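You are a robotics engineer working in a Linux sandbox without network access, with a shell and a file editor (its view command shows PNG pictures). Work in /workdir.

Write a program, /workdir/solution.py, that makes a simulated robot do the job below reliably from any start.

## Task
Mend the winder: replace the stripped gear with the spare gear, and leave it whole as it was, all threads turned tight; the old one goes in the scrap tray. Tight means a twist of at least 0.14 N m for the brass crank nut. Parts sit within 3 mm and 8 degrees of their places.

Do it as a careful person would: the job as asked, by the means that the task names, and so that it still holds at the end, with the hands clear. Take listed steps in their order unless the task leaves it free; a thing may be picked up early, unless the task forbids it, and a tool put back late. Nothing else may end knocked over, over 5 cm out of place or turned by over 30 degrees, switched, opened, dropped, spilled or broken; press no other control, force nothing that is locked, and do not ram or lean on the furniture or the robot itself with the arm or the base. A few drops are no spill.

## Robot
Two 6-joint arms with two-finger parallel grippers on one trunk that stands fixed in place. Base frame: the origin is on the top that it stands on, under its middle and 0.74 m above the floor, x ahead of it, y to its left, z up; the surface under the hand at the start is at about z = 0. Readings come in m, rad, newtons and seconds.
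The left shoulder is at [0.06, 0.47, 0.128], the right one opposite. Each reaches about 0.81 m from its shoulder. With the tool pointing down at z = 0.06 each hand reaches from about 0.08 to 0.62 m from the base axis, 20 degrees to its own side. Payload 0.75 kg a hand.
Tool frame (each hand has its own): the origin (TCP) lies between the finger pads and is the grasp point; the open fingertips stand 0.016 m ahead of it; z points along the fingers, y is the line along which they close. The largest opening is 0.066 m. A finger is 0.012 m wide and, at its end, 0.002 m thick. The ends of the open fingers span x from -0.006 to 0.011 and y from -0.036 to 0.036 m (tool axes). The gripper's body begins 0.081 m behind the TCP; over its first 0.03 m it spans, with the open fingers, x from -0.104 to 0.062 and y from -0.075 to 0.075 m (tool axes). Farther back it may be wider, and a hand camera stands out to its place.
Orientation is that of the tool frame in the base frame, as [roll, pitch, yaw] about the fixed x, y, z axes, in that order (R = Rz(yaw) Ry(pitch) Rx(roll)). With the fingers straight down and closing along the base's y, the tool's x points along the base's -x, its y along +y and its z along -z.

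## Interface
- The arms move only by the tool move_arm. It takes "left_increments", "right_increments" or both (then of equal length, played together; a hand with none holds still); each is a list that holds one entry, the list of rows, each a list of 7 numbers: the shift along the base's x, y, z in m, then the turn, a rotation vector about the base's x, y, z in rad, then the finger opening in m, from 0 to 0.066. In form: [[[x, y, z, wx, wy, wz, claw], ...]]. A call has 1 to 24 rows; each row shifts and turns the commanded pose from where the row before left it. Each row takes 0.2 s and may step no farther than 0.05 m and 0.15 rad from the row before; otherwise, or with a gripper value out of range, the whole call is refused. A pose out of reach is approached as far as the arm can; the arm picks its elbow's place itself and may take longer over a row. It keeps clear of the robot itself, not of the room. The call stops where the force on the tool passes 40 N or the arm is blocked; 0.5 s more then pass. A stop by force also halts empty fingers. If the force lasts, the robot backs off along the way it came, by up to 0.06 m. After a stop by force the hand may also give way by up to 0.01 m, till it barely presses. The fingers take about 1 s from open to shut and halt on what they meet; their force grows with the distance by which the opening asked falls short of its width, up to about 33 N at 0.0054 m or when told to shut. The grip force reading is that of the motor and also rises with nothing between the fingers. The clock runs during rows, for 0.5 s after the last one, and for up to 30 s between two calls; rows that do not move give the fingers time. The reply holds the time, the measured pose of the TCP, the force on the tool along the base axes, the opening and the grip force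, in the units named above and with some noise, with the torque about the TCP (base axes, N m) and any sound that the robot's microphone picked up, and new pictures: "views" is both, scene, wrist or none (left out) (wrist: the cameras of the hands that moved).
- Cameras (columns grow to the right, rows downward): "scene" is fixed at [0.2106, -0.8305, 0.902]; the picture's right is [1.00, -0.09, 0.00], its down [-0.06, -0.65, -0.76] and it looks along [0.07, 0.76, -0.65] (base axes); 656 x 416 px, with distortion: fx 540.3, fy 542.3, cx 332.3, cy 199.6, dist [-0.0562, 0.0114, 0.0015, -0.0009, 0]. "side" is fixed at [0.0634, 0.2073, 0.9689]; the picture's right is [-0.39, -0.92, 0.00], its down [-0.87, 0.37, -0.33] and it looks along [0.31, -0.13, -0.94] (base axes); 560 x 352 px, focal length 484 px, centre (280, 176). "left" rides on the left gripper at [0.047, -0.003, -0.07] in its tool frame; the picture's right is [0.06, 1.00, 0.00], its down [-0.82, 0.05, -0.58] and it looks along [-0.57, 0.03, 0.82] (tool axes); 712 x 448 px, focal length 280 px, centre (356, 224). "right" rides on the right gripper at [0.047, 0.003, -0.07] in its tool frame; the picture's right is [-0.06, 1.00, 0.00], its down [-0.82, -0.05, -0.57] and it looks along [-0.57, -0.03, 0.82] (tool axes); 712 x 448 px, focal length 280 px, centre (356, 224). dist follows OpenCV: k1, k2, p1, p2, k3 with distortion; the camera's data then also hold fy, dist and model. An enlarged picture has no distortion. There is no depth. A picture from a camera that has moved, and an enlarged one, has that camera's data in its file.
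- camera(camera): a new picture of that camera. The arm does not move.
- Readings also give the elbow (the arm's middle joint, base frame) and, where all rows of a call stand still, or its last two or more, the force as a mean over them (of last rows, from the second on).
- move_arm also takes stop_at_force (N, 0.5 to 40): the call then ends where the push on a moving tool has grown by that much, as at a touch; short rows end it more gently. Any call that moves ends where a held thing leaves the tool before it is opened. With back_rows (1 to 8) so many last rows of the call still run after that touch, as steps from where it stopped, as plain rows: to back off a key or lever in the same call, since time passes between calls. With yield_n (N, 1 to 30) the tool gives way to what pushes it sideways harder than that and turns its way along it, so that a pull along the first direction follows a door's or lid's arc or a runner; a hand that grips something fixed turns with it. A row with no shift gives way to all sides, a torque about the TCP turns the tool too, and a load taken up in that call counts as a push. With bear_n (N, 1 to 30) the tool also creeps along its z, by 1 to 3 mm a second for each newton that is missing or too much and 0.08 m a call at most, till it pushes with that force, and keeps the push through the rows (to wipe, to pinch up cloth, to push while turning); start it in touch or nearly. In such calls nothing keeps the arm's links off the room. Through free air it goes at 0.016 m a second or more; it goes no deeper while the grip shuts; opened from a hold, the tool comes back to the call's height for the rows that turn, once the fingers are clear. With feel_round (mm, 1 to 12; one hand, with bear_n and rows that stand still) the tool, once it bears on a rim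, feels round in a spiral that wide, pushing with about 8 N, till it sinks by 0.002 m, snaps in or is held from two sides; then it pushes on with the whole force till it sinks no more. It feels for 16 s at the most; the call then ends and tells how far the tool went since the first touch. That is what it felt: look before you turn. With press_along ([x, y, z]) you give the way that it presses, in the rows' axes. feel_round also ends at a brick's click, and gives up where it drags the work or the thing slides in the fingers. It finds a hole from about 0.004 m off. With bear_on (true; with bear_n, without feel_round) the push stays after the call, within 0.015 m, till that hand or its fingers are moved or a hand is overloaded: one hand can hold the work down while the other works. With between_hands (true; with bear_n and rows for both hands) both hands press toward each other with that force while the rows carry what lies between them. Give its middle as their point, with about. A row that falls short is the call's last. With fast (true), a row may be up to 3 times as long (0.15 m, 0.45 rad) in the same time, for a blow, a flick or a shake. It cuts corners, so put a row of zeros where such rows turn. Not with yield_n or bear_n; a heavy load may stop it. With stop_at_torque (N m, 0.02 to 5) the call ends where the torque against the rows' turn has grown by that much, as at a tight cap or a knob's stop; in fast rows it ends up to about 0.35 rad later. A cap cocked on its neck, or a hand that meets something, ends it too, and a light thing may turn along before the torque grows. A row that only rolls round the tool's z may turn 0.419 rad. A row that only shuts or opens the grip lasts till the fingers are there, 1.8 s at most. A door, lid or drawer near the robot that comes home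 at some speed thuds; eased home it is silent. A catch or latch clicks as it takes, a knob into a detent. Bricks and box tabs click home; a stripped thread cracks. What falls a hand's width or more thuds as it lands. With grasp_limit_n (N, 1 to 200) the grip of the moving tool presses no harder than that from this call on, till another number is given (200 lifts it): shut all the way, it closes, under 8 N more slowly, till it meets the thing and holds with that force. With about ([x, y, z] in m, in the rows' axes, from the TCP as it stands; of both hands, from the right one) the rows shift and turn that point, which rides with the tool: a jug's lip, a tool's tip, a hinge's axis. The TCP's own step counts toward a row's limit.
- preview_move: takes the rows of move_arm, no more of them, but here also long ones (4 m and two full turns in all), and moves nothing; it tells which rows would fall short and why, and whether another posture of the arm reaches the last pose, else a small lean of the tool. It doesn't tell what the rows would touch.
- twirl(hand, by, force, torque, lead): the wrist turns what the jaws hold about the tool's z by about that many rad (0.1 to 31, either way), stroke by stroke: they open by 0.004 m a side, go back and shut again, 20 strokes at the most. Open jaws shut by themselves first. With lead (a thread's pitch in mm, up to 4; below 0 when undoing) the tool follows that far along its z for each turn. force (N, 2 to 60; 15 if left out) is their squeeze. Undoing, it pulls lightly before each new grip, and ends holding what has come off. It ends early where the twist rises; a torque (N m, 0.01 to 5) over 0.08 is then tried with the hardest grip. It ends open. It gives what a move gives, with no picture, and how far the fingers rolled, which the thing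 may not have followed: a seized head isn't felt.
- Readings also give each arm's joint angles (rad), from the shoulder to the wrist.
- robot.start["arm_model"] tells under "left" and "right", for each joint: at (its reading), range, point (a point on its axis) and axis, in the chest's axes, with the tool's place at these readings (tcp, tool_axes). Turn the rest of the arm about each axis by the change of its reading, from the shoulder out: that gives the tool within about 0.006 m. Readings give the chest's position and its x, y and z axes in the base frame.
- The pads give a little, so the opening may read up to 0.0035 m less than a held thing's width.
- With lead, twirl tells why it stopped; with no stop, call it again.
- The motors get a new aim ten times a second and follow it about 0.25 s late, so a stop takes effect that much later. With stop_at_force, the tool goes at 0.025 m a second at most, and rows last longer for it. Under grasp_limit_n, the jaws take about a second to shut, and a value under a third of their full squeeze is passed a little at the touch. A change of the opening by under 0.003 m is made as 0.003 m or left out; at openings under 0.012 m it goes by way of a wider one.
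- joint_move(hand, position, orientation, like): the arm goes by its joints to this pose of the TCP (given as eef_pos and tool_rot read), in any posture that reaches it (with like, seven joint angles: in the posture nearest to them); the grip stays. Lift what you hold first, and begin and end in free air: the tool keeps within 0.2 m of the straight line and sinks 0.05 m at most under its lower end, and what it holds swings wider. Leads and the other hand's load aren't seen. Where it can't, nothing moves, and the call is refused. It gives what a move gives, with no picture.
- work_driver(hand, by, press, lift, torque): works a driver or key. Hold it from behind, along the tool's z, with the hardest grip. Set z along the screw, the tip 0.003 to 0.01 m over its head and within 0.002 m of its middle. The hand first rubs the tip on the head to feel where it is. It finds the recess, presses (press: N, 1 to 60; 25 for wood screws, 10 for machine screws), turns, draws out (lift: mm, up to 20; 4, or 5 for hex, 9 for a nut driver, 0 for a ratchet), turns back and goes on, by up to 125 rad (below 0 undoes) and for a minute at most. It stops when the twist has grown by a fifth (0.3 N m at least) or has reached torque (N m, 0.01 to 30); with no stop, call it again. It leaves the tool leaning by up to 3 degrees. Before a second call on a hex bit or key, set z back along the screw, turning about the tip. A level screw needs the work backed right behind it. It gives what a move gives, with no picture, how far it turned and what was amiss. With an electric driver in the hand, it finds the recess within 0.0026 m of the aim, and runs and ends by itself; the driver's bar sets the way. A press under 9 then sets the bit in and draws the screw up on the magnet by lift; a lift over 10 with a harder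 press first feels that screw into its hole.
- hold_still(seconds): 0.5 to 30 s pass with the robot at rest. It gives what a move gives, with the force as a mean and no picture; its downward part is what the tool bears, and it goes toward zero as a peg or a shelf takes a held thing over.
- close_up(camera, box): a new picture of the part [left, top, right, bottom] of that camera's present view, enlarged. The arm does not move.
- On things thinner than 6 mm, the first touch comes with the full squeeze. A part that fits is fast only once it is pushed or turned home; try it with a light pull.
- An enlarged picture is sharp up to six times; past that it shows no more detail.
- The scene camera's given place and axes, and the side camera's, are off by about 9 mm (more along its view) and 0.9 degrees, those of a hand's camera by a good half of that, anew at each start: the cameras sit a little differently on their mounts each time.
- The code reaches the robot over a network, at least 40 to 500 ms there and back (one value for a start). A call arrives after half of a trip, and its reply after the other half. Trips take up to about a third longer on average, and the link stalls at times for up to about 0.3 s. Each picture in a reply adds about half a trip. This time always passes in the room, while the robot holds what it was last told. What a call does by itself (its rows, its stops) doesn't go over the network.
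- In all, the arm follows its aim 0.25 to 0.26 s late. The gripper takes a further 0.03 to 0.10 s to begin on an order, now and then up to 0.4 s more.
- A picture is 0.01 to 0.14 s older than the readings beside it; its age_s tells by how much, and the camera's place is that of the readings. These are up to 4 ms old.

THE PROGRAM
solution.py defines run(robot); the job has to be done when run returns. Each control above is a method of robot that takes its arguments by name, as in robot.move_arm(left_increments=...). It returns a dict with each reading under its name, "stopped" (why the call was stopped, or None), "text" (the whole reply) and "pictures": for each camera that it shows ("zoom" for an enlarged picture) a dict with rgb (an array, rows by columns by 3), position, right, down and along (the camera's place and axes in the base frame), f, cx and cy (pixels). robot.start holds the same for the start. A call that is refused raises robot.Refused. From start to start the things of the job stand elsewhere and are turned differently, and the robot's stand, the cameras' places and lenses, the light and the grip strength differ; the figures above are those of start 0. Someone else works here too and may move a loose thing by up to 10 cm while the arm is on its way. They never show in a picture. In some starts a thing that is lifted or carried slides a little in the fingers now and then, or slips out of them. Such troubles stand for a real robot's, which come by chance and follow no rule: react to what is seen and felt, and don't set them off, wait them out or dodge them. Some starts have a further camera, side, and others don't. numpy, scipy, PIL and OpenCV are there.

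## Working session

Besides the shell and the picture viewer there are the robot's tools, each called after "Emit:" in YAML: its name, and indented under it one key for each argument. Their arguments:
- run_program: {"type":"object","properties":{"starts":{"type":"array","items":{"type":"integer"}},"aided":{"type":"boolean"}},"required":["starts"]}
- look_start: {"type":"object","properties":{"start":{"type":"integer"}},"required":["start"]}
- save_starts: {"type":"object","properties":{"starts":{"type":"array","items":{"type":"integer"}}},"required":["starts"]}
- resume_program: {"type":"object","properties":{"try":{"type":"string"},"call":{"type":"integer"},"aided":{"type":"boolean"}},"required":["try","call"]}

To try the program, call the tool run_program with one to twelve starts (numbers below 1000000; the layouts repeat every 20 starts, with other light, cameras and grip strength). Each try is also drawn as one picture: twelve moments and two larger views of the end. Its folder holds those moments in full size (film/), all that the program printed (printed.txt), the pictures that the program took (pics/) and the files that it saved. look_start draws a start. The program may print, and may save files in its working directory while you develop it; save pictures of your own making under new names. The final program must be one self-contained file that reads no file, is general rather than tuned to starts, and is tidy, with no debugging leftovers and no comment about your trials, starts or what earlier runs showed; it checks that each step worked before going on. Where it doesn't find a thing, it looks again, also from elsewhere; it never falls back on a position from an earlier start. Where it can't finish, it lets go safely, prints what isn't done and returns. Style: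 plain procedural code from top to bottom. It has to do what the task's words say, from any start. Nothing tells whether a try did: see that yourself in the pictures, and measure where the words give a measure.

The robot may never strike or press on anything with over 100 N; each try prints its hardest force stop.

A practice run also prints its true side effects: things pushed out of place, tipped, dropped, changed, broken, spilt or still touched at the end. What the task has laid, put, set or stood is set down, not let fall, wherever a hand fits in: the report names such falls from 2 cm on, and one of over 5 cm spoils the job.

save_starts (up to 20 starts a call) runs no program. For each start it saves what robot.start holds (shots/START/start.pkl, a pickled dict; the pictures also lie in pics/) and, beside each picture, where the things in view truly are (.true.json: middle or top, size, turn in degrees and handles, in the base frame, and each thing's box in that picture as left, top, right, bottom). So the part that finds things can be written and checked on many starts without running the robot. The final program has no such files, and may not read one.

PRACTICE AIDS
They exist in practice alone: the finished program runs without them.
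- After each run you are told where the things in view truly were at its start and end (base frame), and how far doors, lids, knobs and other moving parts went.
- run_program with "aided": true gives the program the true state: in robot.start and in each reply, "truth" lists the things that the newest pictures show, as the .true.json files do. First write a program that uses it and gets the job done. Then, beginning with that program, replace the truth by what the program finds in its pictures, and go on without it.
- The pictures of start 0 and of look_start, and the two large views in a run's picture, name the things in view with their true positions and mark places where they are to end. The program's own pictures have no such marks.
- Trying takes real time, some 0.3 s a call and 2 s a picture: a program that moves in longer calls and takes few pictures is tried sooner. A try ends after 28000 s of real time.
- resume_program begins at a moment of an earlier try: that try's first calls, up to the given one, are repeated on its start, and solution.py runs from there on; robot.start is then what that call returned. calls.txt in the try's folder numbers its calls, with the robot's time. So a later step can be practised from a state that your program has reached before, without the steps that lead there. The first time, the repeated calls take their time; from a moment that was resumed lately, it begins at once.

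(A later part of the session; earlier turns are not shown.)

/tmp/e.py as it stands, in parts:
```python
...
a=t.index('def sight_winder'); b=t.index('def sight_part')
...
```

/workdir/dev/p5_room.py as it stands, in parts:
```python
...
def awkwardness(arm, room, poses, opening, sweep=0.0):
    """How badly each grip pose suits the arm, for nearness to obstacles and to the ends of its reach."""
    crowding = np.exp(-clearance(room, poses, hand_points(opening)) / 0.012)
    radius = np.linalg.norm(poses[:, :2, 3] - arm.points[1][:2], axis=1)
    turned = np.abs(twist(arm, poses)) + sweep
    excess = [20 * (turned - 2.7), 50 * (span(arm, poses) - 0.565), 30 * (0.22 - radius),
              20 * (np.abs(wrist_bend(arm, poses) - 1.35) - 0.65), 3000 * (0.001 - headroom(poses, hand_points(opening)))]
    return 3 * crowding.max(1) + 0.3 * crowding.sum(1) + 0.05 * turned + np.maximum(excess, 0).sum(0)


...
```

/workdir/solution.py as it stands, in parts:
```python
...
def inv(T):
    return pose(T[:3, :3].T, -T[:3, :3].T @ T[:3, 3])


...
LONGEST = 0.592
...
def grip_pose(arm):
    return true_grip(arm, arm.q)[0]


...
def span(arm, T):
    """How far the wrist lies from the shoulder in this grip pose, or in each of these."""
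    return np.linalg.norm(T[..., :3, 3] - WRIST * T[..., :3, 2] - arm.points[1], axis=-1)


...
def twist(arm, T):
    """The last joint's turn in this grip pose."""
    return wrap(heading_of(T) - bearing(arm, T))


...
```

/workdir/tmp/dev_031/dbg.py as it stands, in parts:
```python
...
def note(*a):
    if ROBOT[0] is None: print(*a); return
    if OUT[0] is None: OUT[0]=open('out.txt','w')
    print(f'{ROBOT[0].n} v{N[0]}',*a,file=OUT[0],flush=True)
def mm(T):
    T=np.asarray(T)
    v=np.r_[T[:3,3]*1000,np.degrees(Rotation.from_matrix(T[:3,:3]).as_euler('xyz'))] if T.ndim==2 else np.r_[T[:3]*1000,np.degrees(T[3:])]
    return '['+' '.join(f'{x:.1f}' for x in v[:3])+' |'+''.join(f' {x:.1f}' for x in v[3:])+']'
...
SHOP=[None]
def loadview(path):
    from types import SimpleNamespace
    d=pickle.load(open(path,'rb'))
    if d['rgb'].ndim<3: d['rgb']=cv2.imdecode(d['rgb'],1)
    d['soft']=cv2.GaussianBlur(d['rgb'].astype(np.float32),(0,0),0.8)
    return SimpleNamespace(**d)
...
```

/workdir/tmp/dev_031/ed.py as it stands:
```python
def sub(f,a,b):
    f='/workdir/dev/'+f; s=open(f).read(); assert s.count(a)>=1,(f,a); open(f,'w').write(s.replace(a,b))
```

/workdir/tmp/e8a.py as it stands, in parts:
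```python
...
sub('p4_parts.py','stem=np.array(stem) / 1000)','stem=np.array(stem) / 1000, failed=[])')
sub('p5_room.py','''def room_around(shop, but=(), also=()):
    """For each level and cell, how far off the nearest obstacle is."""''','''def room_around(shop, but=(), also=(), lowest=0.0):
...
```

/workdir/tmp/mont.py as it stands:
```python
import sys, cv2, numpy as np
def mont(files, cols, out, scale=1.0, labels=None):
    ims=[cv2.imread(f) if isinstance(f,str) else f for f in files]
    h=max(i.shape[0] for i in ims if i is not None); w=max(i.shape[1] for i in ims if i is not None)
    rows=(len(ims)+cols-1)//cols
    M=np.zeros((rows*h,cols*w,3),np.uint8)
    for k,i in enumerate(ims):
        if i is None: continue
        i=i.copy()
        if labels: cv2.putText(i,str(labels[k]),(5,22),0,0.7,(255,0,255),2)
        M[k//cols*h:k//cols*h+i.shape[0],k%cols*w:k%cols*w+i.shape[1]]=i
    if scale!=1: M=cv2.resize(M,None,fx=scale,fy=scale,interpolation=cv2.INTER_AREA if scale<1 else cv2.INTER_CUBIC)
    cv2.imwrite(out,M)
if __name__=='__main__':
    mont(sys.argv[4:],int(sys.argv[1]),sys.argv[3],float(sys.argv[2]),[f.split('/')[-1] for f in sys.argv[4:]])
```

```bash
cd /workdir/dev; cat > /workdir/tmp/e8b.py <<'E'
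from ed import sub
sub('p5_room.py','''    turned = np.abs(twist(arm, poses)) + sweep
    excess = [20 * (turned - 2.7), 50 * (span(arm, poses) - 0.565), 30 * (0.22 - radius),
''','''    turned, stretch = np.abs(twist(arm, poses)) + sweep, span(arm, poses)
    excess = [20 * (turned - 2.7), 50 * (stretch - 0.565), 400 * (stretch - LONGEST), 30 * (0.22 - radius),
''')
E
PYTHONPATH=. python3 /workdir/tmp/e8b.py
cat > x4.py <<'E'

# stress test: the fingers go slack at random moments while carrying
PLAN=Record(rows=None,lift=0,drops=set(),rng=None,travelling=False)
_send,_pick_up,_travel,_run=send,pick_up,travel,run
def pick_up(shop,arm,item,width):
    _pick_up(shop,arm,item,width); key=(item.name,PLAN.step)
    PLAN.rows=None
    if key not in PLAN.drops and PLAN.rng.random()<PLAN.p.get(item.name,0.3): PLAN.rows=int(PLAN.rng.integers(3,17))
    PLAN.drops.add(key)
def travel(*a,**k):
    PLAN.travelling=True
    try: return _travel(*a,**k)
    finally: PLAN.travelling=False
def send(arm,commands,claws=None,**options):
    if PLAN.rows is not None and PLAN.travelling and arm.held is not None:
        if len(commands)>PLAN.rows:
            k,PLAN.rows=PLAN.rows,None; commands=commands[:k+3]
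            _send(arm,commands,[0.0]*max(len(commands)-3,0)+[arm.width+0.008]*min(3,len(commands)))
            note('DROP',arm.held.name,mm(grip_pose(arm)@arm.hold),'base',mm(dbg.SHOP[0].base.T))
            return _send(arm,[arm.command]*6,[arm.width+0.008]*2+[0.0]*4)
        PLAN.rows-=len(commands)
    return _send(arm,commands,claws,**options)
_checkpoint=checkpoint
def checkpoint(shop,name):
    PLAN.step=name; _checkpoint(shop,name)
_recover=recover
def recover(shop):
    lost=shop.lost or next((a.held for a in shop.arms if a.held is not None and a.opening<a.width-0.005),None)
    _recover(shop)
    if lost is not None: note('FOUND',lost.name,mm(lost.T),'in base',mm(inv(shop.base.T)@lost.T))
def run(robot):
    PLAN.rng=np.random.default_rng(int(np.asarray(robot.start['pictures']['left']['rgb']).sum())+SEED); PLAN.p=P
    robot=rec.Rec(robot); _run(robot); note('END',f'sim {robot.t:.0f} wall {dbg.time.time()-dbg.T0:.0f}')
SEED=0; P={'cover':0.2,'cone':0.3,'nut':0.4,'crank':0.4}
E
python3 build.py dev x4.py; python3 -c "import ast;ast.parse(open('/workdir/solution.py').read())"
```

```text
1846 lines
```

Emit:
run_program:
  starts: [36,21,22,23,24,27,30,34]

```text
start 36: the program ran to its end; ended at 1470 s after 745 calls; force stops 0; side effects: none; picture: runs/032_start36/film.png
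truly, at the start (base frame, m): wool winder base middle [0.391, 0.129, 0.05], turned -126.0 degrees; large black gear middle [0.361, 0.089, 0.042], turned -126.0 degrees; spare gear middle [0.252, -0.135, 0.013], turned -99.0 degrees; red gear cover middle [0.382, 0.118, 0.033], turned -126.0 degrees; white winding cone middle [0.417, 0.165, 0.097], turned -126.0 degrees; red crank middle [0.352, 0.077, 0.071], turned -126.0 degrees; brass crank nut middle [0.361, 0.089, 0.076], turned -126.0 degrees; winder scrap top [0.417, -0.147, 0.004], turned -101.0 degrees; scrap tray middle [0.417, -0.147, 0.013], turned -101.0 degrees; yellow spares tray middle [0.252, -0.135, 0.007], turned -99.0 degrees; wool winder leaflet middle [0.61, 0.13, 0.133], turned -90.0 degrees; blue tray middle [0.315, 0.446, 0.007], turned -96.0 degrees; yellow t-shirt middle [0.3, -0.43, 0.04], its own corners (two of the hem, then the upper outer ends) [[0.287, -0.46, 0.012], [0.296, -0.402, 0.007], [0.271, -0.344, 0.006], [0.354, -0.48, 0.006]], the middle of its top edge [0.304, -0.387, 0.051], 17% lying open; red point tile middle [0.01, 0.31, 0.012], turned 131.0 degrees; cream sewing basket middle [0.402, -0.422, 0.028], turned -90.0 degrees; yellow corner tile middle [0.01, 0.11, 0.012], turned -91.0 degrees
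truly, at the end (base frame, m): wool winder base middle [0.389, 0.129, 0.05], turned -127.0 degrees; large black gear middle [0.36, 0.089, 0.042], turned -123.0 degrees; spare gear middle [0.394, 0.135, 0.024], turned 104.0 degrees; red gear cover middle [0.381, 0.118, 0.033], turned -127.0 degrees; white winding cone middle [0.416, 0.163, 0.097], turned -125.0 degrees; red crank middle [0.351, 0.076, 0.071], turned -123.0 degrees; brass crank nut middle [0.359, 0.089, 0.076], turned -147.0 degrees; stripped gear middle [0.419, -0.146, 0.012], turned -41.0 degrees; winder scrap top [0.417, -0.147, 0.004], turned -101.0 degrees; yellow t-shirt middle [0.3, -0.43, 0.04], its own corners (two of the hem, then the upper outer ends) [[0.287, -0.46, 0.012], [0.296, -0.402, 0.007], [0.271, -0.344, 0.006], [0.354, -0.48, 0.006]], the middle of its top edge [0.304, -0.387, 0.051], 17% lying open; blue tray middle [0.315, 0.444, 0.007], turned -96.0 degrees; cream sewing basket middle [0.402, -0.422, 0.028], turned -90.0 degrees; pink t-shirt middle [0.503, -0.425, 0.037], its own corners (two of the hem, then the upper outer ends) [[0.459, -0.426, 0.006], [0.504, -0.439, 0.006], [0.553, -0.503, 0.006], [0.495, -0.322, 0.009]], the middle of its top edge [0.553, -0.396, 0.007], 20% lying open; red point tile middle [0.01, 0.31, 0.012], turned 131.0 degrees; yellow spares tray middle [0.252, -0.135, 0.007], turned -99.0 degrees; scrap tray middle [0.417, -0.147, 0.013], turned -101.0 degrees
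the nut has left the fingers; trying again
the nut lay askew in the fingers; trying again
the nut lay askew in the fingers; trying again
the crank has left the fingers; trying again
the crank lay askew in the fingers; trying again
the left arm was stopped: stopped in row 14 (left hand): the held thing left the tool; the commanded pose is now the measured one; trying again
The winder is mended, and the stripped gear is in the scrap tray.

start 21: the program ran to its end; ended at 1952 s after 914 calls; force stops 0; side effects: none; picture: runs/032_start21/film.png
truly, at the start (base frame, m): wool winder base middle [0.243, 0.13, 0.05], turned -111.0 degrees; large black gear middle [0.225, 0.083, 0.042], turned -111.0 degrees; spare gear middle [0.214, -0.132, 0.013], turned -72.0 degrees; red gear cover middle [0.238, 0.117, 0.033], turned -111.0 degrees; white winding cone middle [0.258, 0.171, 0.097], turned -111.0 degrees; red crank middle [0.22, 0.068, 0.071], turned -110.0 degrees; brass crank nut middle [0.225, 0.083, 0.076], turned -111.0 degrees; winder scrap top [0.468, -0.096, 0.004], turned -69.0 degrees; yellow spares tray middle [0.214, -0.132, 0.007], turned -72.0 degrees; scrap tray middle [0.468, -0.096, 0.013], turned -69.0 degrees; blue tray middle [0.319, 0.419, 0.007], turned -93.0 degrees; wool winder leaflet middle [0.607, 0.222, 0.133], turned -92.0 degrees; yellow corner tile middle [0.01, 0.11, 0.012], turned -91.0 degrees; red point tile middle [0.01, 0.31, 0.012], turned 131.0 degrees; yellow t-shirt middle [0.3, -0.43, 0.04], its own corners (two of the hem, then the upper outer ends) [[0.287, -0.46, 0.012], [0.296, -0.402, 0.007], [0.271, -0.344, 0.006], [0.354, -0.48, 0.006]], the middle of its top edge [0.304, -0.387,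 0.051], 17% lying open
truly, at the end (base frame, m): wool winder base middle [0.24, 0.13, 0.05], turned -112.0 degrees; large black gear middle [0.222, 0.083, 0.042], turned -112.0 degrees; spare gear middle [0.243, 0.136, 0.024], turned -63.0 degrees; red gear cover middle [0.235, 0.116, 0.033], turned -112.0 degrees; white winding cone middle [0.257, 0.17, 0.097], turned 179.0 degrees; red crank middle [0.216, 0.068, 0.071], turned -111.0 degrees; brass crank nut middle [0.222, 0.083, 0.076], turned 83.0 degrees; stripped gear middle [0.471, -0.095, 0.012], turned 37.0 degrees; winder scrap top [0.468, -0.096, 0.004], turned -69.0 degrees; yellow t-shirt middle [0.3, -0.43, 0.04], its own corners (two of the hem, then the upper outer ends) [[0.287, -0.46, 0.012], [0.296, -0.402, 0.007], [0.271, -0.344, 0.006], [0.354, -0.48, 0.006]], the middle of its top edge [0.304, -0.387, 0.051], 17% lying open; blue tray middle [0.319, 0.419, 0.007], turned -93.0 degrees; cream sewing basket middle [0.402, -0.422, 0.028], turned -90.0 degrees; pink t-shirt middle [0.503, -0.425, 0.037], its own corners (two of the hem, then the upper outer ends) [[0.459, -0.426, 0.006], [0.504, -0.439, 0.006], [0.553, -0.503, 0.006], [0.495, -0.322, 0.009]], the middle of its top edge [0.553, -0.396, 0.007], 20% lying open; red point tile middle [0.01, 0.31, 0.012], turned 131.0 degrees; yellow spares tray middle [0.214, -0.132, 0.007], turned -72.0 degrees
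the crank has left the fingers; trying again
the cone has left the fingers; trying again
the cone lay askew in the fingers; trying again
the cone lay askew in the fingers; trying again
the stripped gear has left the fingers; trying again
the cover has left the fingers; trying again
the crank has left the fingers; trying again
the crank lay askew in the fingers; trying again
The winder is mended, and the stripped gear is in the scrap tray.

start 22: the program ran to its end; ended at 567 s after 306 calls; force stops 0; side effects: none; picture: runs/032_start22/film.png
truly, at the start (base frame, m): wool winder base middle [0.398, 0.144, 0.05], turned -87.0 degrees; large black gear middle [0.401, 0.094, 0.042], turned -87.0 degrees; spare gear middle [0.244, -0.1, 0.013], turned -88.0 degrees; red gear cover middle [0.399, 0.13, 0.033], turned -87.0 degrees; white winding cone middle [0.396, 0.188, 0.097], turned -87.0 degrees; red crank middle [0.401, 0.079, 0.071], turned -87.0 degrees; brass crank nut middle [0.401, 0.094, 0.076], turned -87.0 degrees; winder scrap top [0.419, -0.112, 0.004], turned -94.0 degrees; yellow spares tray middle [0.244, -0.1, 0.007], turned -88.0 degrees; scrap tray middle [0.419, -0.112, 0.013], turned -94.0 degrees; blue tray middle [0.336, 0.434, 0.007], turned -86.0 degrees; wool winder leaflet middle [0.61, 0.13, 0.133], turned -90.0 degrees; yellow corner tile middle [0.01, 0.11, 0.012], turned -91.0 degrees; red point tile middle [0.01, 0.31, 0.012], turned 131.0 degrees; yellow t-shirt middle [0.3, -0.429, 0.04], its own corners (two of the hem, then the upper outer ends) [[0.287, -0.46, 0.012], [0.297, -0.402, 0.007], [0.271, -0.344, 0.006], [0.354, -0.48, 0.006]], the middle of its top edge [0.304, -0.387, 0.051], 17%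 lying open
truly, at the end (base frame, m): wool winder base middle [0.397, 0.144, 0.05], turned -88.0 degrees; large black gear middle [0.399, 0.094, 0.042], turned -87.0 degrees; spindle pinion middle [0.396, 0.188, 0.041], turned -88.0 degrees; spare gear middle [0.244, -0.1, 0.013], turned -88.0 degrees; red gear cover middle [0.301, 0.221, 0.017], turned -123.0 degrees; white winding cone middle [0.23, 0.141, 0.045], turned 157.0 degrees; red crank middle [0.133, 0.041, 0.019], turned -60.0 degrees; brass crank nut middle [0.411, 0.506, 0.012], turned 135.0 degrees; stripped gear middle [0.397, 0.151, 0.024], turned -88.0 degrees; winder scrap top [0.419, -0.112, 0.004], turned -94.0 degrees; yellow t-shirt middle [0.3, -0.429, 0.04], its own corners (two of the hem, then the upper outer ends) [[0.287, -0.46, 0.012], [0.297, -0.402, 0.007], [0.271, -0.344, 0.006], [0.354, -0.48, 0.006]], the middle of its top edge [0.304, -0.387, 0.051], 17% lying open; blue tray middle [0.336, 0.434, 0.007], turned -86.0 degrees; cream sewing basket middle [0.402, -0.422, 0.028], turned -90.0 degrees; pink t-shirt middle [0.503, -0.425, 0.037], its own corners (two of the hem, then the upper outer ends) [[0.459, -0.425, 0.006], [0.504, -0.438, 0.006], [0.554, -0.502, 0.006], [0.496, -0.322, 0.009]], the middle of its top edge [0.553, -0.396, 0.007], 20% lying open; red point tile middle [0.01, 0.31, 0.012], turned 131.0 degrees; yellow spares tray middle [0.244, -0.1, 0.007], turned -88.0 degrees
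the cone has left the fingers; trying again
the cone lay askew in the fingers; trying again
the cover has left the fingers; trying again
Stopping, because the cover has toppled. Not done: take the cover off, put the stripped gear in the scrap tray, fit the spare gear, fit the cover, fit the cone, fit the crank, fit the nut, tighten the nut.

start 23: the program ran to its end; ended at 1068 s after 630 calls; force stops 0; side effects: none; picture: runs/032_start23/film.png
truly, at the start (base frame, m): wool winder base middle [0.332, 0.123, 0.05], turned -59.0 degrees; large black gear middle [0.357, 0.08, 0.042], turned -59.0 degrees; spare gear middle [0.254, -0.135, 0.013], turned -128.0 degrees; red gear cover middle [0.339, 0.111, 0.033], turned -59.0 degrees; white winding cone middle [0.309, 0.161, 0.097], turned -59.0 degrees; red crank middle [0.365, 0.067, 0.071], turned -59.0 degrees; brass crank nut middle [0.357, 0.08, 0.076], turned -59.0 degrees; winder scrap top [0.425, -0.094, 0.004], turned -76.0 degrees; yellow spares tray middle [0.254, -0.135, 0.007], turned -128.0 degrees; scrap tray middle [0.425, -0.094, 0.013], turned -76.0 degrees; wool winder leaflet middle [0.608, 0.159, 0.133], turned -89.0 degrees; yellow corner tile middle [0.01, 0.11, 0.012], turned -91.0 degrees; blue tray middle [0.337, 0.455, 0.007], turned -89.0 degrees; red point tile middle [0.01, 0.31, 0.012], turned 131.0 degrees; yellow t-shirt middle [0.3, -0.429, 0.04], its own corners (two of the hem, then the upper outer ends) [[0.287, -0.46, 0.012], [0.297, -0.402, 0.007], [0.271, -0.344, 0.006], [0.354, -0.48, 0.006]], the middle of its top edge [0.304, -0.387, 0.051], 17% lying open
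truly, at the end (base frame, m): wool winder base middle [0.331, 0.123, 0.05], turned -60.0 degrees; large black gear middle [0.356, 0.079, 0.042], turned -60.0 degrees; spare gear middle [0.327, 0.129, 0.024], turned 142.0 degrees; red gear cover middle [0.337, 0.111, 0.033], turned -60.0 degrees; white winding cone middle [0.309, 0.16, 0.097], turned -60.0 degrees; red crank middle [0.364, 0.066, 0.071], turned -60.0 degrees; brass crank nut middle [0.356, 0.08, 0.076], turned -152.0 degrees; stripped gear middle [0.428, -0.093, 0.012], turned -103.0 degrees; winder scrap top [0.425, -0.094, 0.004], turned -76.0 degrees; yellow t-shirt middle [0.3, -0.429, 0.04], its own corners (two of the hem, then the upper outer ends) [[0.287, -0.46, 0.012], [0.297, -0.402, 0.007], [0.271, -0.344, 0.006], [0.354, -0.48, 0.006]], the middle of its top edge [0.304, -0.387, 0.051], 17% lying open; blue tray middle [0.337, 0.455, 0.007], turned -89.0 degrees; cream sewing basket middle [0.402, -0.422, 0.028], turned -90.0 degrees; pink t-shirt middle [0.503, -0.425, 0.037], its own corners (two of the hem, then the upper outer ends) [[0.459, -0.425, 0.006], [0.504, -0.438, 0.006], [0.554, -0.502, 0.006], [0.496, -0.322, 0.009]], the middle of its top edge [0.553, -0.396, 0.007], 20% lying open; red point tile middle [0.01, 0.31, 0.012], turned 131.0 degrees; yellow spares tray middle [0.254, -0.135, 0.007], turned -128.0 degrees
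truly, parts that move: pink mailer front wall turns from 90 (shut) to 0 (open) degrees: 0 at the start, 0 to 0 on the way, 0 at the end; pink mailer right front ear turns from 90 (shut) to 0 (open) degrees: -0 at the start, -0 to -0 on the way, -0 at the end; pink mailer right inner wall turns from 90 (shut) to 0 (open) degrees: -0 at the start, -0 to -0 on the way, -0 at the end; pink mailer left front ear turns from 90 (shut) to 0 (open) degrees: -0 at the start, -0 to -0 on the way, -0 at the end
the stripped gear has left the fingers; trying again
the crank has left the fingers; trying again
The winder is mended, and the stripped gear is in the scrap tray.

start 24: the program ran to its end; ended at 1173 s after 520 calls; force stops 0; side effects: none; picture: runs/032_start24/film.png
truly, at the start (base frame, m): wool winder base middle [0.381, 0.09, 0.05], turned -102.0 degrees; large black gear middle [0.371, 0.041, 0.042], turned -102.0 degrees; spare gear middle [0.209, -0.1, 0.013], turned -65.0 degrees; red gear cover middle [0.378, 0.077, 0.033], turned -102.0 degrees; white winding cone middle [0.391, 0.133, 0.097], turned -102.0 degrees; red crank middle [0.368, 0.026, 0.071], turned -102.0 degrees; brass crank nut middle [0.371, 0.041, 0.076], turned -102.0 degrees; winder scrap top [0.43, -0.132, 0.004], turned -89.0 degrees; scrap tray middle [0.43, -0.132, 0.013], turned -89.0 degrees; yellow spares tray middle [0.209, -0.1, 0.007], turned -65.0 degrees; blue tray middle [0.337, 0.365, 0.007], turned -90.0 degrees; wool winder leaflet middle [0.601, 0.078, 0.133], turned -89.0 degrees; yellow t-shirt middle [0.3, -0.43, 0.04], its own corners (two of the hem, then the upper outer ends) [[0.287, -0.46, 0.012], [0.296, -0.402, 0.007], [0.271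, -0.344, 0.006], [0.354, -0.48, 0.006]], the middle of its top edge [0.304, -0.387, 0.051], 17% lying open; cream sewing basket middle [0.402, -0.422, 0.028], turned -90.0 degrees; pink t-shirt middle [0.503, -0.425, 0.037], its own corners (two of the hem, then the upper outer ends) [[0.459, -0.426, 0.006], [0.504, -0.439, 0.006], [0.553, -0.503, 0.006], [0.495, -0.322, 0.009]], the middle of its top edge [0.553, -0.396, 0.007], 20% lying open; red point tile middle [0.01, 0.31, 0.012], turned 131.0 degrees
truly, at the end (base frame, m): wool winder base middle [0.379, 0.089, 0.05], turned -103.0 degrees; large black gear middle [0.368, 0.04, 0.042], turned -105.0 degrees; spindle pinion middle [0.389, 0.131, 0.041], turned -103.0 degrees; spare gear middle [0.381, 0.096, 0.024], turned 12.0 degrees; red gear cover middle [0.266, -0.045, 0.018], turned -93.0 degrees; white winding cone middle [0.23, 0.13, 0.045], turned -166.0 degrees; red crank middle [0.38, 0.588, 0.019], turned 30.0 degrees; brass crank nut middle [0.109, 0.171, 0.007], turned 134.0 degrees; stripped gear middle [0.431, -0.133, 0.012], turned -88.0 degrees; winder scrap top [0.43, -0.132, 0.004], turned -89.0 degrees; yellow t-shirt middle [0.3, -0.43, 0.04], its own corners (two of the hem, then the upper outer ends) [[0.287, -0.46, 0.012], [0.296, -0.402, 0.007], [0.271, -0.344, 0.006], [0.354, -0.48, 0.006]], the middle of its top edge [0.304, -0.387, 0.051], 17% lying open; blue tray middle [0.337, 0.365, 0.007], turned -90.0 degrees; cream sewing basket middle [0.402, -0.422, 0.028], turned -90.0 degrees; pink t-shirt middle [0.503, -0.425, 0.037], its own corners (two of the hem, then the upper outer ends) [[0.459, -0.426, 0.006], [0.504, -0.439, 0.006], [0.553, -0.503, 0.006], [0.495, -0.322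, 0.009]], the middle of its top edge [0.553, -0.396, 0.007], 20% lying open; red point tile middle [0.01, 0.31, 0.012], turned 131.0 degrees; yellow spares tray middle [0.208, -0.1, 0.007], turned -65.0 degrees
the cone has left the fingers; trying again
the left arm was stopped: stopped in row 15 (left hand): the held thing left the tool; the commanded pose is now the measured one; trying again
Stopping, because the cover has toppled. Not done: fit the cover, fit the cone, fit the crank, fit the nut, tighten the nut.

start 27: the program ran to its end; ended at 1321 s after 680 calls; force stops 0; side effects: none; picture: runs/032_start27/film.png
truly, at the start (base frame, m): wool winder base middle [0.214, -0.082, 0.05], turned -135.0 degrees; large black gear middle [0.178, -0.117, 0.042], turned -135.0 degrees; spare gear middle [0.237, -0.295, 0.013], turned -98.0 degrees; red gear cover middle [0.204, -0.092, 0.033], turned -135.0 degrees; white winding cone middle [0.245, -0.051, 0.097], turned -135.0 degrees; red crank middle [0.167, -0.128, 0.071], turned -135.0 degrees; brass crank nut middle [0.178, -0.117, 0.076], turned -135.0 degrees; winder scrap top [0.423, -0.324, 0.004], turned -85.0 degrees; scrap tray middle [0.423, -0.324, 0.013], turned -85.0 degrees; yellow t-shirt middle [0.301, -0.629, 0.04], its own corners (two of the hem, then the upper outer ends) [[0.287, -0.66, 0.012], [0.297, -0.602, 0.007], [0.271, -0.544, 0.006], [0.354, -0.68, 0.006]], the middle of its top edge [0.304, -0.587, 0.051], 17% lying open; yellow spares tray middle [0.237, -0.295, 0.007], turned -98.0 degrees; cream sewing basket middle [0.402, -0.622, 0.028], turned -90.0 degrees; pink t-shirt middle [0.503, -0.625, 0.037], its own corners (two of the hem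, then the upper outer ends) [[0.459, -0.625, 0.006], [0.504, -0.638, 0.006], [0.554, -0.702, 0.006], [0.496, -0.522, 0.009]], the middle of its top edge [0.553, -0.596, 0.007], 20% lying open; blue tray middle [0.309, 0.256, 0.007], turned -105.0 degrees
truly, at the end (base frame, m): wool winder base middle [0.213, -0.081, 0.05], turned -136.0 degrees; large black gear middle [0.177, -0.116, 0.042], turned -135.0 degrees; spare gear middle [0.218, -0.076, 0.024], turned 179.0 degrees; red gear cover middle [0.202, -0.091, 0.033], turned -136.0 degrees; white winding cone middle [0.244, -0.051, 0.097], turned -136.0 degrees; red crank middle [0.166, -0.127, 0.071], turned -135.0 degrees; brass crank nut middle [0.177, -0.116, 0.076], turned 132.0 degrees; stripped gear middle [0.425, -0.324, 0.012], turned -146.0 degrees; winder scrap top [0.423, -0.324, 0.004], turned -85.0 degrees; yellow t-shirt middle [0.301, -0.629, 0.04], its own corners (two of the hem, then the upper outer ends) [[0.287, -0.66, 0.012], [0.297, -0.602, 0.007], [0.271, -0.544, 0.006], [0.354, -0.68, 0.006]], the middle of its top edge [0.304, -0.587, 0.051], 17% lying open; yellow spares tray middle [0.237, -0.295, 0.007], turned -98.0 degrees; blue tray middle [0.309, 0.256, 0.007], turned -105.0 degrees; scrap tray middle [0.423, -0.324, 0.013], turned -85.0 degrees; cream sewing basket middle [0.402, -0.622, 0.028], turned -90.0 degrees; pink t-shirt middle [0.503, -0.625, 0.037], its own corners (two of the hem, then the upper outer ends) [[0.459, -0.625, 0.006], [0.504, -0.638, 0.006], [0.554, -0.702, 0.006], [0.496, -0.522, 0.009]], the middle of its top edge [0.553, -0.596, 0.007], 20% lying open
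the nut has left the fingers; trying again
the nut lay askew in the fingers; trying again
the nut lay askew in the fingers; trying again
the spare gear is not where it was; trying again
the cover has left the fingers; trying again
The winder is mended, and the stripped gear is in the scrap tray.

start 30: the program ran to its end; ended at 436 s after 243 calls; force stops 0; side effects: none; picture: runs/032_start30/film.png
truly, at the start (base frame, m): wool winder base middle [0.235, -0.062, 0.05], turned -126.0 degrees; large black gear middle [0.206, -0.102, 0.042], turned -126.0 degrees; spare gear middle [0.245, -0.266, 0.013], turned -81.0 degrees; red gear cover middle [0.227, -0.073, 0.033], turned -126.0 degrees; white winding cone middle [0.261, -0.027, 0.097], turned -126.0 degrees; red crank middle [0.197, -0.115, 0.071], turned -126.0 degrees; brass crank nut middle [0.206, -0.102, 0.076], turned -126.0 degrees; winder scrap top [0.438, -0.337, 0.004], turned -80.0 degrees; scrap tray middle [0.438, -0.337, 0.013], turned -80.0 degrees; yellow spares tray middle [0.245, -0.266, 0.007], turned -81.0 degrees; blue tray middle [0.312, 0.256, 0.007], turned -110.0 degrees; pink t-shirt middle [0.503, -0.625, 0.037], its own corners (two of the hem, then the upper outer ends) [[0.459, -0.625, 0.006], [0.504, -0.638, 0.006], [0.554, -0.702, 0.006], [0.496, -0.522, 0.009]], the middle of its top edge [0.553, -0.596, 0.007], 20% lying open; yellow t-shirt middle [0.301, -0.629, 0.04], its own corners (two of the hem, then the upper outer ends) [[0.287, -0.66, 0.012], [0.297, -0.602, 0.007], [0.271, -0.544, 0.006], [0.354, -0.68, 0.006]], the middle of its top edge [0.304, -0.587, 0.051], 17% lying open; cream sewing basket middle [0.402, -0.622, 0.028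], turned -90.0 degrees; wool winder leaflet middle [0.61, -0.07, 0.133], turned -90.0 degrees; red point tile middle [0.01, 0.11, 0.012], turned 131.0 degrees
truly, at the end (base frame, m): wool winder base middle [0.235, -0.062, 0.05], turned -126.0 degrees; large black gear middle [0.206, -0.102, 0.042], turned -126.0 degrees; spindle pinion middle [0.262, -0.026, 0.041], turned -126.0 degrees; spare gear middle [0.245, -0.266, 0.013], turned -81.0 degrees; red gear cover middle [0.276, -0.1, 0.05], turned 156.0 degrees; white winding cone middle [0.065, -0.196, 0.045], turned -60.0 degrees; red crank middle [0.305, -0.402, 0.019], turned -149.0 degrees; brass crank nut middle [0.11, -0.018, 0.007], turned 60.0 degrees; stripped gear middle [0.24, -0.056, 0.024], turned -126.0 degrees; winder scrap top [0.438, -0.337, 0.004], turned -80.0 degrees; yellow t-shirt middle [0.301, -0.629, 0.04], its own corners (two of the hem, then the upper outer ends) [[0.287, -0.66, 0.012], [0.297, -0.602, 0.007], [0.271, -0.544, 0.006], [0.354, -0.68, 0.006]], the middle of its top edge [0.304, -0.587, 0.051], 17% lying open; yellow spares tray middle [0.245, -0.266, 0.007], turned -81.0 degrees; blue tray middle [0.312, 0.256, 0.007], turned -110.0 degrees; scrap tray middle [0.438, -0.337, 0.013], turned -80.0 degrees; cream sewing basket middle [0.402, -0.622, 0.028], turned -90.0 degrees; pink t-shirt middle [0.503, -0.625, 0.037], its own corners (two of the hem, then the upper outer ends) [[0.459, -0.625, 0.006], [0.504, -0.638, 0.006], [0.554, -0.702, 0.006], [0.496, -0.522, 0.009]], the middle of its top edge [0.553, -0.596, 0.007], 20% lying open
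the cover has left the fingers; trying again
Stopping, because the cover has toppled. Not done: take the cover off, put the stripped gear in the scrap tray, fit the spare gear, fit the cover, fit the cone, fit the crank, fit the nut, tighten the nut.

start 34: the program ran to its end; ended at 1244 s after 717 calls; force stops 0; side effects: none; picture: runs/032_start34/film.png
truly, at the start (base frame, m): wool winder base middle [0.24, 0.133, 0.05], turned -90.0 degrees; large black gear middle [0.24, 0.083, 0.042], turned -90.0 degrees; spare gear middle [0.208, -0.076, 0.013], turned -61.0 degrees; red gear cover middle [0.24, 0.119, 0.033], turned -90.0 degrees; white winding cone middle [0.24, 0.177, 0.097], turned -90.0 degrees; red crank middle [0.24, 0.067, 0.071], turned -90.0 degrees; brass crank nut middle [0.24, 0.083, 0.076], turned -90.0 degrees; winder scrap top [0.415, -0.106, 0.004], turned -105.0 degrees; yellow t-shirt middle [0.3, -0.43, 0.04], its own corners (two of the hem, then the upper outer ends) [[0.287, -0.46, 0.012], [0.296, -0.402, 0.007], [0.271, -0.344, 0.006], [0.354, -0.48, 0.006]], the middle of its top edge [0.304, -0.387, 0.051], 17% lying open; cream sewing basket middle [0.402, -0.422, 0.028], turned -90.0 degrees; blue tray middle [0.314, 0.448, 0.007], turned -95.0 degrees; pink t-shirt middle [0.503, -0.425, 0.037], its own corners (two of the hem, then the upper outer ends) [[0.459, -0.426, 0.006], [0.504, -0.439, 0.006], [0.553, -0.503, 0.006], [0.495, -0.322, 0.009]], the middle of its top edge [0.553, -0.396, 0.007], 20% lying open; wool winder leaflet middle [0.607, 0.155, 0.133], turned -90.0 degrees; red point tile middle [0.01, 0.31, 0.012], turned 131.0 degrees
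truly, at the end (base frame, m): wool winder base middle [0.238, 0.133, 0.05], turned -91.0 degrees; large black gear middle [0.237, 0.082, 0.042], turned -92.0 degrees; spare gear middle [0.238, 0.14, 0.024], turned 59.0 degrees; red gear cover middle [0.238, 0.119, 0.033], turned -91.0 degrees; white winding cone middle [0.239, 0.176, 0.097], turned -90.0 degrees; red crank middle [0.236, 0.067, 0.071], turned -92.0 degrees; brass crank nut middle [0.237, 0.083, 0.076], turned -33.0 degrees; stripped gear middle [0.417, -0.106, 0.012], turned 15.0 degrees; winder scrap top [0.415, -0.106, 0.004], turned -105.0 degrees; yellow t-shirt middle [0.3, -0.43, 0.04], its own corners (two of the hem, then the upper outer ends) [[0.287, -0.46, 0.012], [0.296, -0.402, 0.007], [0.271, -0.344, 0.006], [0.354, -0.48, 0.006]], the middle of its top edge [0.304, -0.387, 0.051], 17% lying open; blue tray middle [0.315, 0.448, 0.007], turned -95.0 degrees; cream sewing basket middle [0.402, -0.422, 0.028], turned -90.0 degrees; pink t-shirt middle [0.503, -0.425, 0.037], its own corners (two of the hem, then the upper outer ends) [[0.459, -0.426, 0.006], [0.504, -0.439, 0.006], [0.553, -0.503, 0.006], [0.495, -0.322, 0.009]], the middle of its top edge [0.553, -0.396, 0.007], 20% lying open; red point tile middle [0.01, 0.31, 0.012], turned 131.0 degrees
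the crank has left the fingers; trying again
the crank lay askew in the fingers; trying again
the nut has left the fingers; trying again
the nut lay askew in the fingers; trying again
the nut lay askew in the fingers; trying again
The winder is mended, and the stripped gear is in the scrap tray.
```

```bash
cd /workdir
cd runs; for s in 22 24 30 21 27; do echo "== $s"; grep -E -A14 "DROP cover|row 15 .left" 032_start$s/out.txt | grep -E "DROP|fits|FOUND|grasp|upright|look_for" | cut -c1-260; done; ls 032_start22/views | tail -8; ls 032_start24/views | tail -8; ls 032_start30/views | tail -8
```

```text
== 22
285 v73 DROP cover [370.2 262.6 128.1 | 0.2 0.4 -130.0] base [397.5 143.8 -0.0 | 0.0 0.0 -87.8]
295 v76 look_for cover 0 [370.1 264.1 127.4 | 0.2 0.4 -130.3]
295 v76   upright 0.44 [309.3 231.4 2.5 | 0.0 0.0 -123.3]
304 v82   fits [(np.float64(0.82), 0.82, '[291.5 208.0 33.7 | 179.4 -5.5 56.7]'), (np.float64(0.59), 0.7, '[293.4 209.4 12.3 | -2.8 -6.0 56.8]'), (np.float64(0.36), 0.41, '[310.7 228.8 41.7 | 162.1 3.6 -122.5]')]
304 v82 FOUND cover [291.5 208.2 32.6 | 177.5 -5.9 56.8] in base [-68.4 -103.4 32.6 | 177.5 -5.9 144.5]
304 v82 grasp left cover 1370.0 [0.7 1.5 23.0 | 180.0 0.0 -90.0] [295.3 209.3 9.9 | -5.9 2.5 146.5]
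== 24
396 v95 look_for cover 0 [357.6 -22.5 126.0 | 6.0 -5.7 -103.2]
396 v95   upright 0.31 [266.4 -31.6 2.5 | 0.0 0.0 -93.5]
405 v101   fits [(np.float64(0.21), 0.36, '[241.5 -63.2 60.4 | 114.4 -1.1 87.0]'), (np.float64(0.2), 0.2, '[243.7 -62.8 55.9 | 115.2 5.1 83.6]'), (np.float64(0.14), 0.29, '[242.9 -40.1 60.5 | -114.6 -0.9 -93.3]')]
415 v107   fits [(np.float64(-0.01), 0.14, '[661.0 14.9 176.1 | -144.0 40.4 71.7]'), (np.float64(-0.05), 0.1, '[568.6 42.5 116.8 | 3.2 28.8 68.1]'), (np.float64(-0.05), 0.1, '[584.2 -39.8 206.9 | -155.4 39.8 53.4]')]
428 v113   fits [(np.float64(-0.09), 0.06, '[48.3 105.7 144.9 | 159.0 26.5 -94.5]'), (np.float64(-0.12), 0.03, '[96.7 438.5 118.0 | 95.8 -52.4 35.2]'), (np.float64(-0.12), 0.03, '[38.6 120.3 117.0 | -17.9 26.8 -93.9]')]
450 v121 look_for cover 1 [357.6 -22.5 126.0 | 6.0 -5.7 -103.2]
450 v121   upright 0.28 [268.8 -29.4 2.5 | 0.0 -0.0 -93.6]
== 30
222 v45 DROP cover [289.1 -106.6 121.3 | 0.1 -0.1 146.5] base [235.7 -63.7 0.0 | -0.0 -0.0 -126.4]
232 v48 look_for cover 0 [289.5 -107.5 121.7 | 0.1 -0.1 146.1]
232 v48   upright 0.4 [287.6 -97.3 2.5 | -0.0 -0.0 146.6]
241 v54   fits [(np.float64(0.97), 0.97, '[266.0 -97.2 59.5 | -179.9 25.7 -24.0]'), (np.float64(0.97), 0.97, '[266.0 -97.2 59.5 | -179.9 25.7 -24.0]'), (np.float64(0.97), 0.97, '[266.0 -97.2 59.5 | -179.9 25.7 -24.0]')]
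241 v54 FOUND cover [266.0 -97.2 59.5 | -179.9 25.7 -24.0] in base [9.0 44.3 59.5 | -179.9 25.7 102.3]
241 v54 grasp right cover 1336.0 [0.7 1.5 23.0 | 180.0 0.0 -90.0] [256.9 -94.8 38.4 | 25.7 -0.1 66.0]
== 21
564 v154 DROP cover [275.7 342.8 122.5 | -0.1 -0.4 -14.5] base [236.4 134.0 0.0 | -0.0 0.0 -112.2]
575 v157 look_for cover 0 [275.9 340.8 123.1 | -0.0 -0.5 -15.1]
575 v157   upright 0.63 [288.1 388.5 2.5 | -0.0 -0.0 -0.5]
584 v163   fits [(np.float64(0.91), 0.91, '[287.1 388.9 5.5 | -0.1 0.1 -0.4]'), (np.float64(0.91), 0.91, '[287.1 388.9 5.5 | -0.1 0.1 -0.4]'), (np.float64(0.91), 0.91, '[287.1 388.9 5.5 | -0.1 0.1 -0.4]')]
584 v163 FOUND cover [287.3 388.8 5.0 | -0.0 -0.0 -0.4] in base [-255.1 -49.1 5.0 | -0.0 -0.0 111.8]
584 v163 grasp left cover 0.1 [0.7 1.5 23.0 | 180.0 0.0 -90.0] [288.0 390.3 28.0 | -180.0 -0.0 -90.4]
== 27
422 v121 DROP cover [287.8 -160.0 128.5 | -0.2 -0.0 94.9] base [213.6 -82.8 0.0 | 0.0 -0.0 -135.3]
431 v124 look_for cover 0 [287.3 -160.3 128.6 | -0.2 -0.0 95.1]
431 v124   upright 0.52 [313.7 -159.1 2.5 | 0.0 -0.0 68.6]
440 v130   fits [(np.float64(0.88), 0.88, '[310.7 -159.2 8.5 | 6.5 -2.6 70.0]'), (np.float64(0.88), 0.88, '[310.7 -159.2 8.5 | 6.5 -2.6 70.0]'), (np.float64(0.88), 0.88, '[310.7 -159.2 8.5 | 6.5 -2.6 70.0]')]
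440 v130 FOUND cover [310.7 -159.2 8.5 | 6.5 -2.6 70.0] in base [-15.4 122.5 8.5 | 6.5 -2.6 -154.6]
440 v130 grasp right cover 0.1 [0.7 -1.5 23.0 | 180.0 0.0 90.0] [314.4 -160.9 31.2 | 177.4 -6.5 160.3]
075_look_around.pkl
076_look_around.pkl
077_look_around.pkl
078_look_aroundZ.pkl
079_look_around.pkl
080_look_aroundZ.pkl
081_look_around.pkl
082_look_aroundZ.pkl
146_survey.pkl
147_survey.pkl
148_look_around.pkl
149_look_aroundZ.pkl
150_look_around.pkl
151_look_aroundZ.pkl
152_look_around.pkl
153_look_aroundZ.pkl
047_look_around.pkl
048_look_around.pkl
049_look_around.pkl
050_look_aroundZ.pkl
051_look_around.pkl
052_look_aroundZ.pkl
053_look_around.pkl
054_look_aroundZ.pkl
```

```bash
cd /workdir/dev; cat > /workdir/tmp/mm.py <<'E'
import sys; sys.path.insert(0,'/workdir/dev')
from util import *; from dbg import *
fs=[glob.glob(f'/workdir/runs/{a.split(":")[0]}/views/{int(a.split(":")[1]):03d}_*.pkl')[0] for a in sys.argv[3:]]
mont([loadview(f).rgb[...,::-1] for f in fs],int(sys.argv[1]),'/workdir/tmp/m1.png',float(sys.argv[2]),sys.argv[3:])
E
cp /workdir/tmp/mm.py mm.py; python3 mm.py 3 0.8 032_start22:78 032_start22:80 032_start22:82 032_start24:97 032_start24:99 032_start24:101 032_start30:50 032_start30:52 032_start30:54; grep -E "fits|FOUND|MISHAP" ../runs/032_start24/out.txt | tail -12 | cut -c1-200; grep -B8 "row 15" ../runs/032_start24/out.txt | head -9 | cut -c1-150
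```

```text
333 v80   fits [(np.float64(0.79), 0.94, '[110.2 69.7 22.1 | 0.1 1.0 120.0]')]
356 v86   fits [(np.float64(0.67), 0.82, '[381.0 93.5 51.4 | -0.0 1.5 77.0]')]
367 v88   fits [(np.float64(0.75), 0.9, '[380.7 95.6 16.5 | 1.2 -0.7 77.1]')]
384 v92 MISHAP the left arm was stopped: stopped in row 15 (left hand): the held thing left the tool; the commanded pose is now the measured one
405 v101   fits [(np.float64(0.21), 0.36, '[241.5 -63.2 60.4 | 114.4 -1.1 87.0]'), (np.float64(0.2), 0.2, '[243.7 -62.8 55.9 | 115.2 5.1 83.6]'), (np.float64(0.14), 0.29, '[242.9 -40.1 60.5 | -114.6 -
415 v107   fits [(np.float64(-0.01), 0.14, '[661.0 14.9 176.1 | -144.0 40.4 71.7]'), (np.float64(-0.05), 0.1, '[568.6 42.5 116.8 | 3.2 28.8 68.1]'), (np.float64(-0.05), 0.1, '[584.2 -39.8 206.9 | -155
428 v113   fits [(np.float64(-0.09), 0.06, '[48.3 105.7 144.9 | 159.0 26.5 -94.5]'), (np.float64(-0.12), 0.03, '[96.7 438.5 118.0 | 95.8 -52.4 35.2]'), (np.float64(-0.12), 0.03, '[38.6 120.3 117.0 | -
460 v127   fits [(np.float64(0.1), 0.17, '[246.8 -83.5 69.1 | 123.5 12.6 87.6]'), (np.float64(0.09), 0.19, '[248.9 -62.1 61.7 | 125.6 10.9 87.5]'), (np.float64(0.07), 0.13, '[261.7 -87.7 59.5 | -60.3 
470 v133   fits [(np.float64(0.18), 0.33, '[638.8 72.0 116.0 | 85.4 -37.5 -143.2]'), (np.float64(0.02), 0.17, '[521.3 18.8 149.7 | 15.7 -39.5 -150.0]'), (np.float64(-0.03), 0.12, '[570.5 39.9 168.9 | 
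482 v139   fits [(np.float64(0.13), 0.13, '[22.4 -138.9 57.1 | -91.9 -12.9 146.0]'), (np.float64(-0.1), 0.05, '[117.6 83.2 178.3 | -139.6 -16.6 162.3]'), (np.float64(-0.12), 0.03, '[17.9 134.1 80.1 | 
517 v153   fits [(np.float64(0.94), 0.94, '[264.8 -59.6 34.6 | 178.1 -1.0 87.0]'), (np.float64(0.64), 0.64, '[264.9 -55.5 34.2 | 177.4 1.3 86.5]'), (np.float64(0.57), 0.72, '[267.1 -30.8 14.6 | 2.3 1.
517 v153 FOUND cover [264.8 -59.6 34.6 | 178.1 -1.0 87.0] in base [169.0 -78.4 34.6 | 178.1 -1.0 -170.0]
375 v91   free cover 0.82 [351.4 354.6 5.4 | -0.1 -0.3 179.8]
375 v91 sight cover 0.84 True [351.0 354.5 5.0 | -0.0 -0.0 179.8] d [0.2 0.1 0.0 | 0.0 0.0 0.0]
379 v91   settled 2 [0.5 -0.3 1.0 | -0.3 -0.3 -0.1]
380 v91 width cover 11.1
381 v92   free cover 0.92 [352.7 354.7 5.1 | -0.0 0.1 179.8]
381 v92 in fingers cover 0.92 [1.7 0.1 0.0 | 0.0 0.0 -0.0]
381 v92 hold cover [2.1 2.0 23.9 | 179.6 0.3 -90.0]
382 v92 lifted cover [-1.4 0.8 19.0 | 0.1 0.1 0.0] 11.1
384 v92 ODD {'stopped': 'stopped in row 15 (left hand): the held thing left the tool; the commanded pose is now the measured one', 'stopped in row 15 
```

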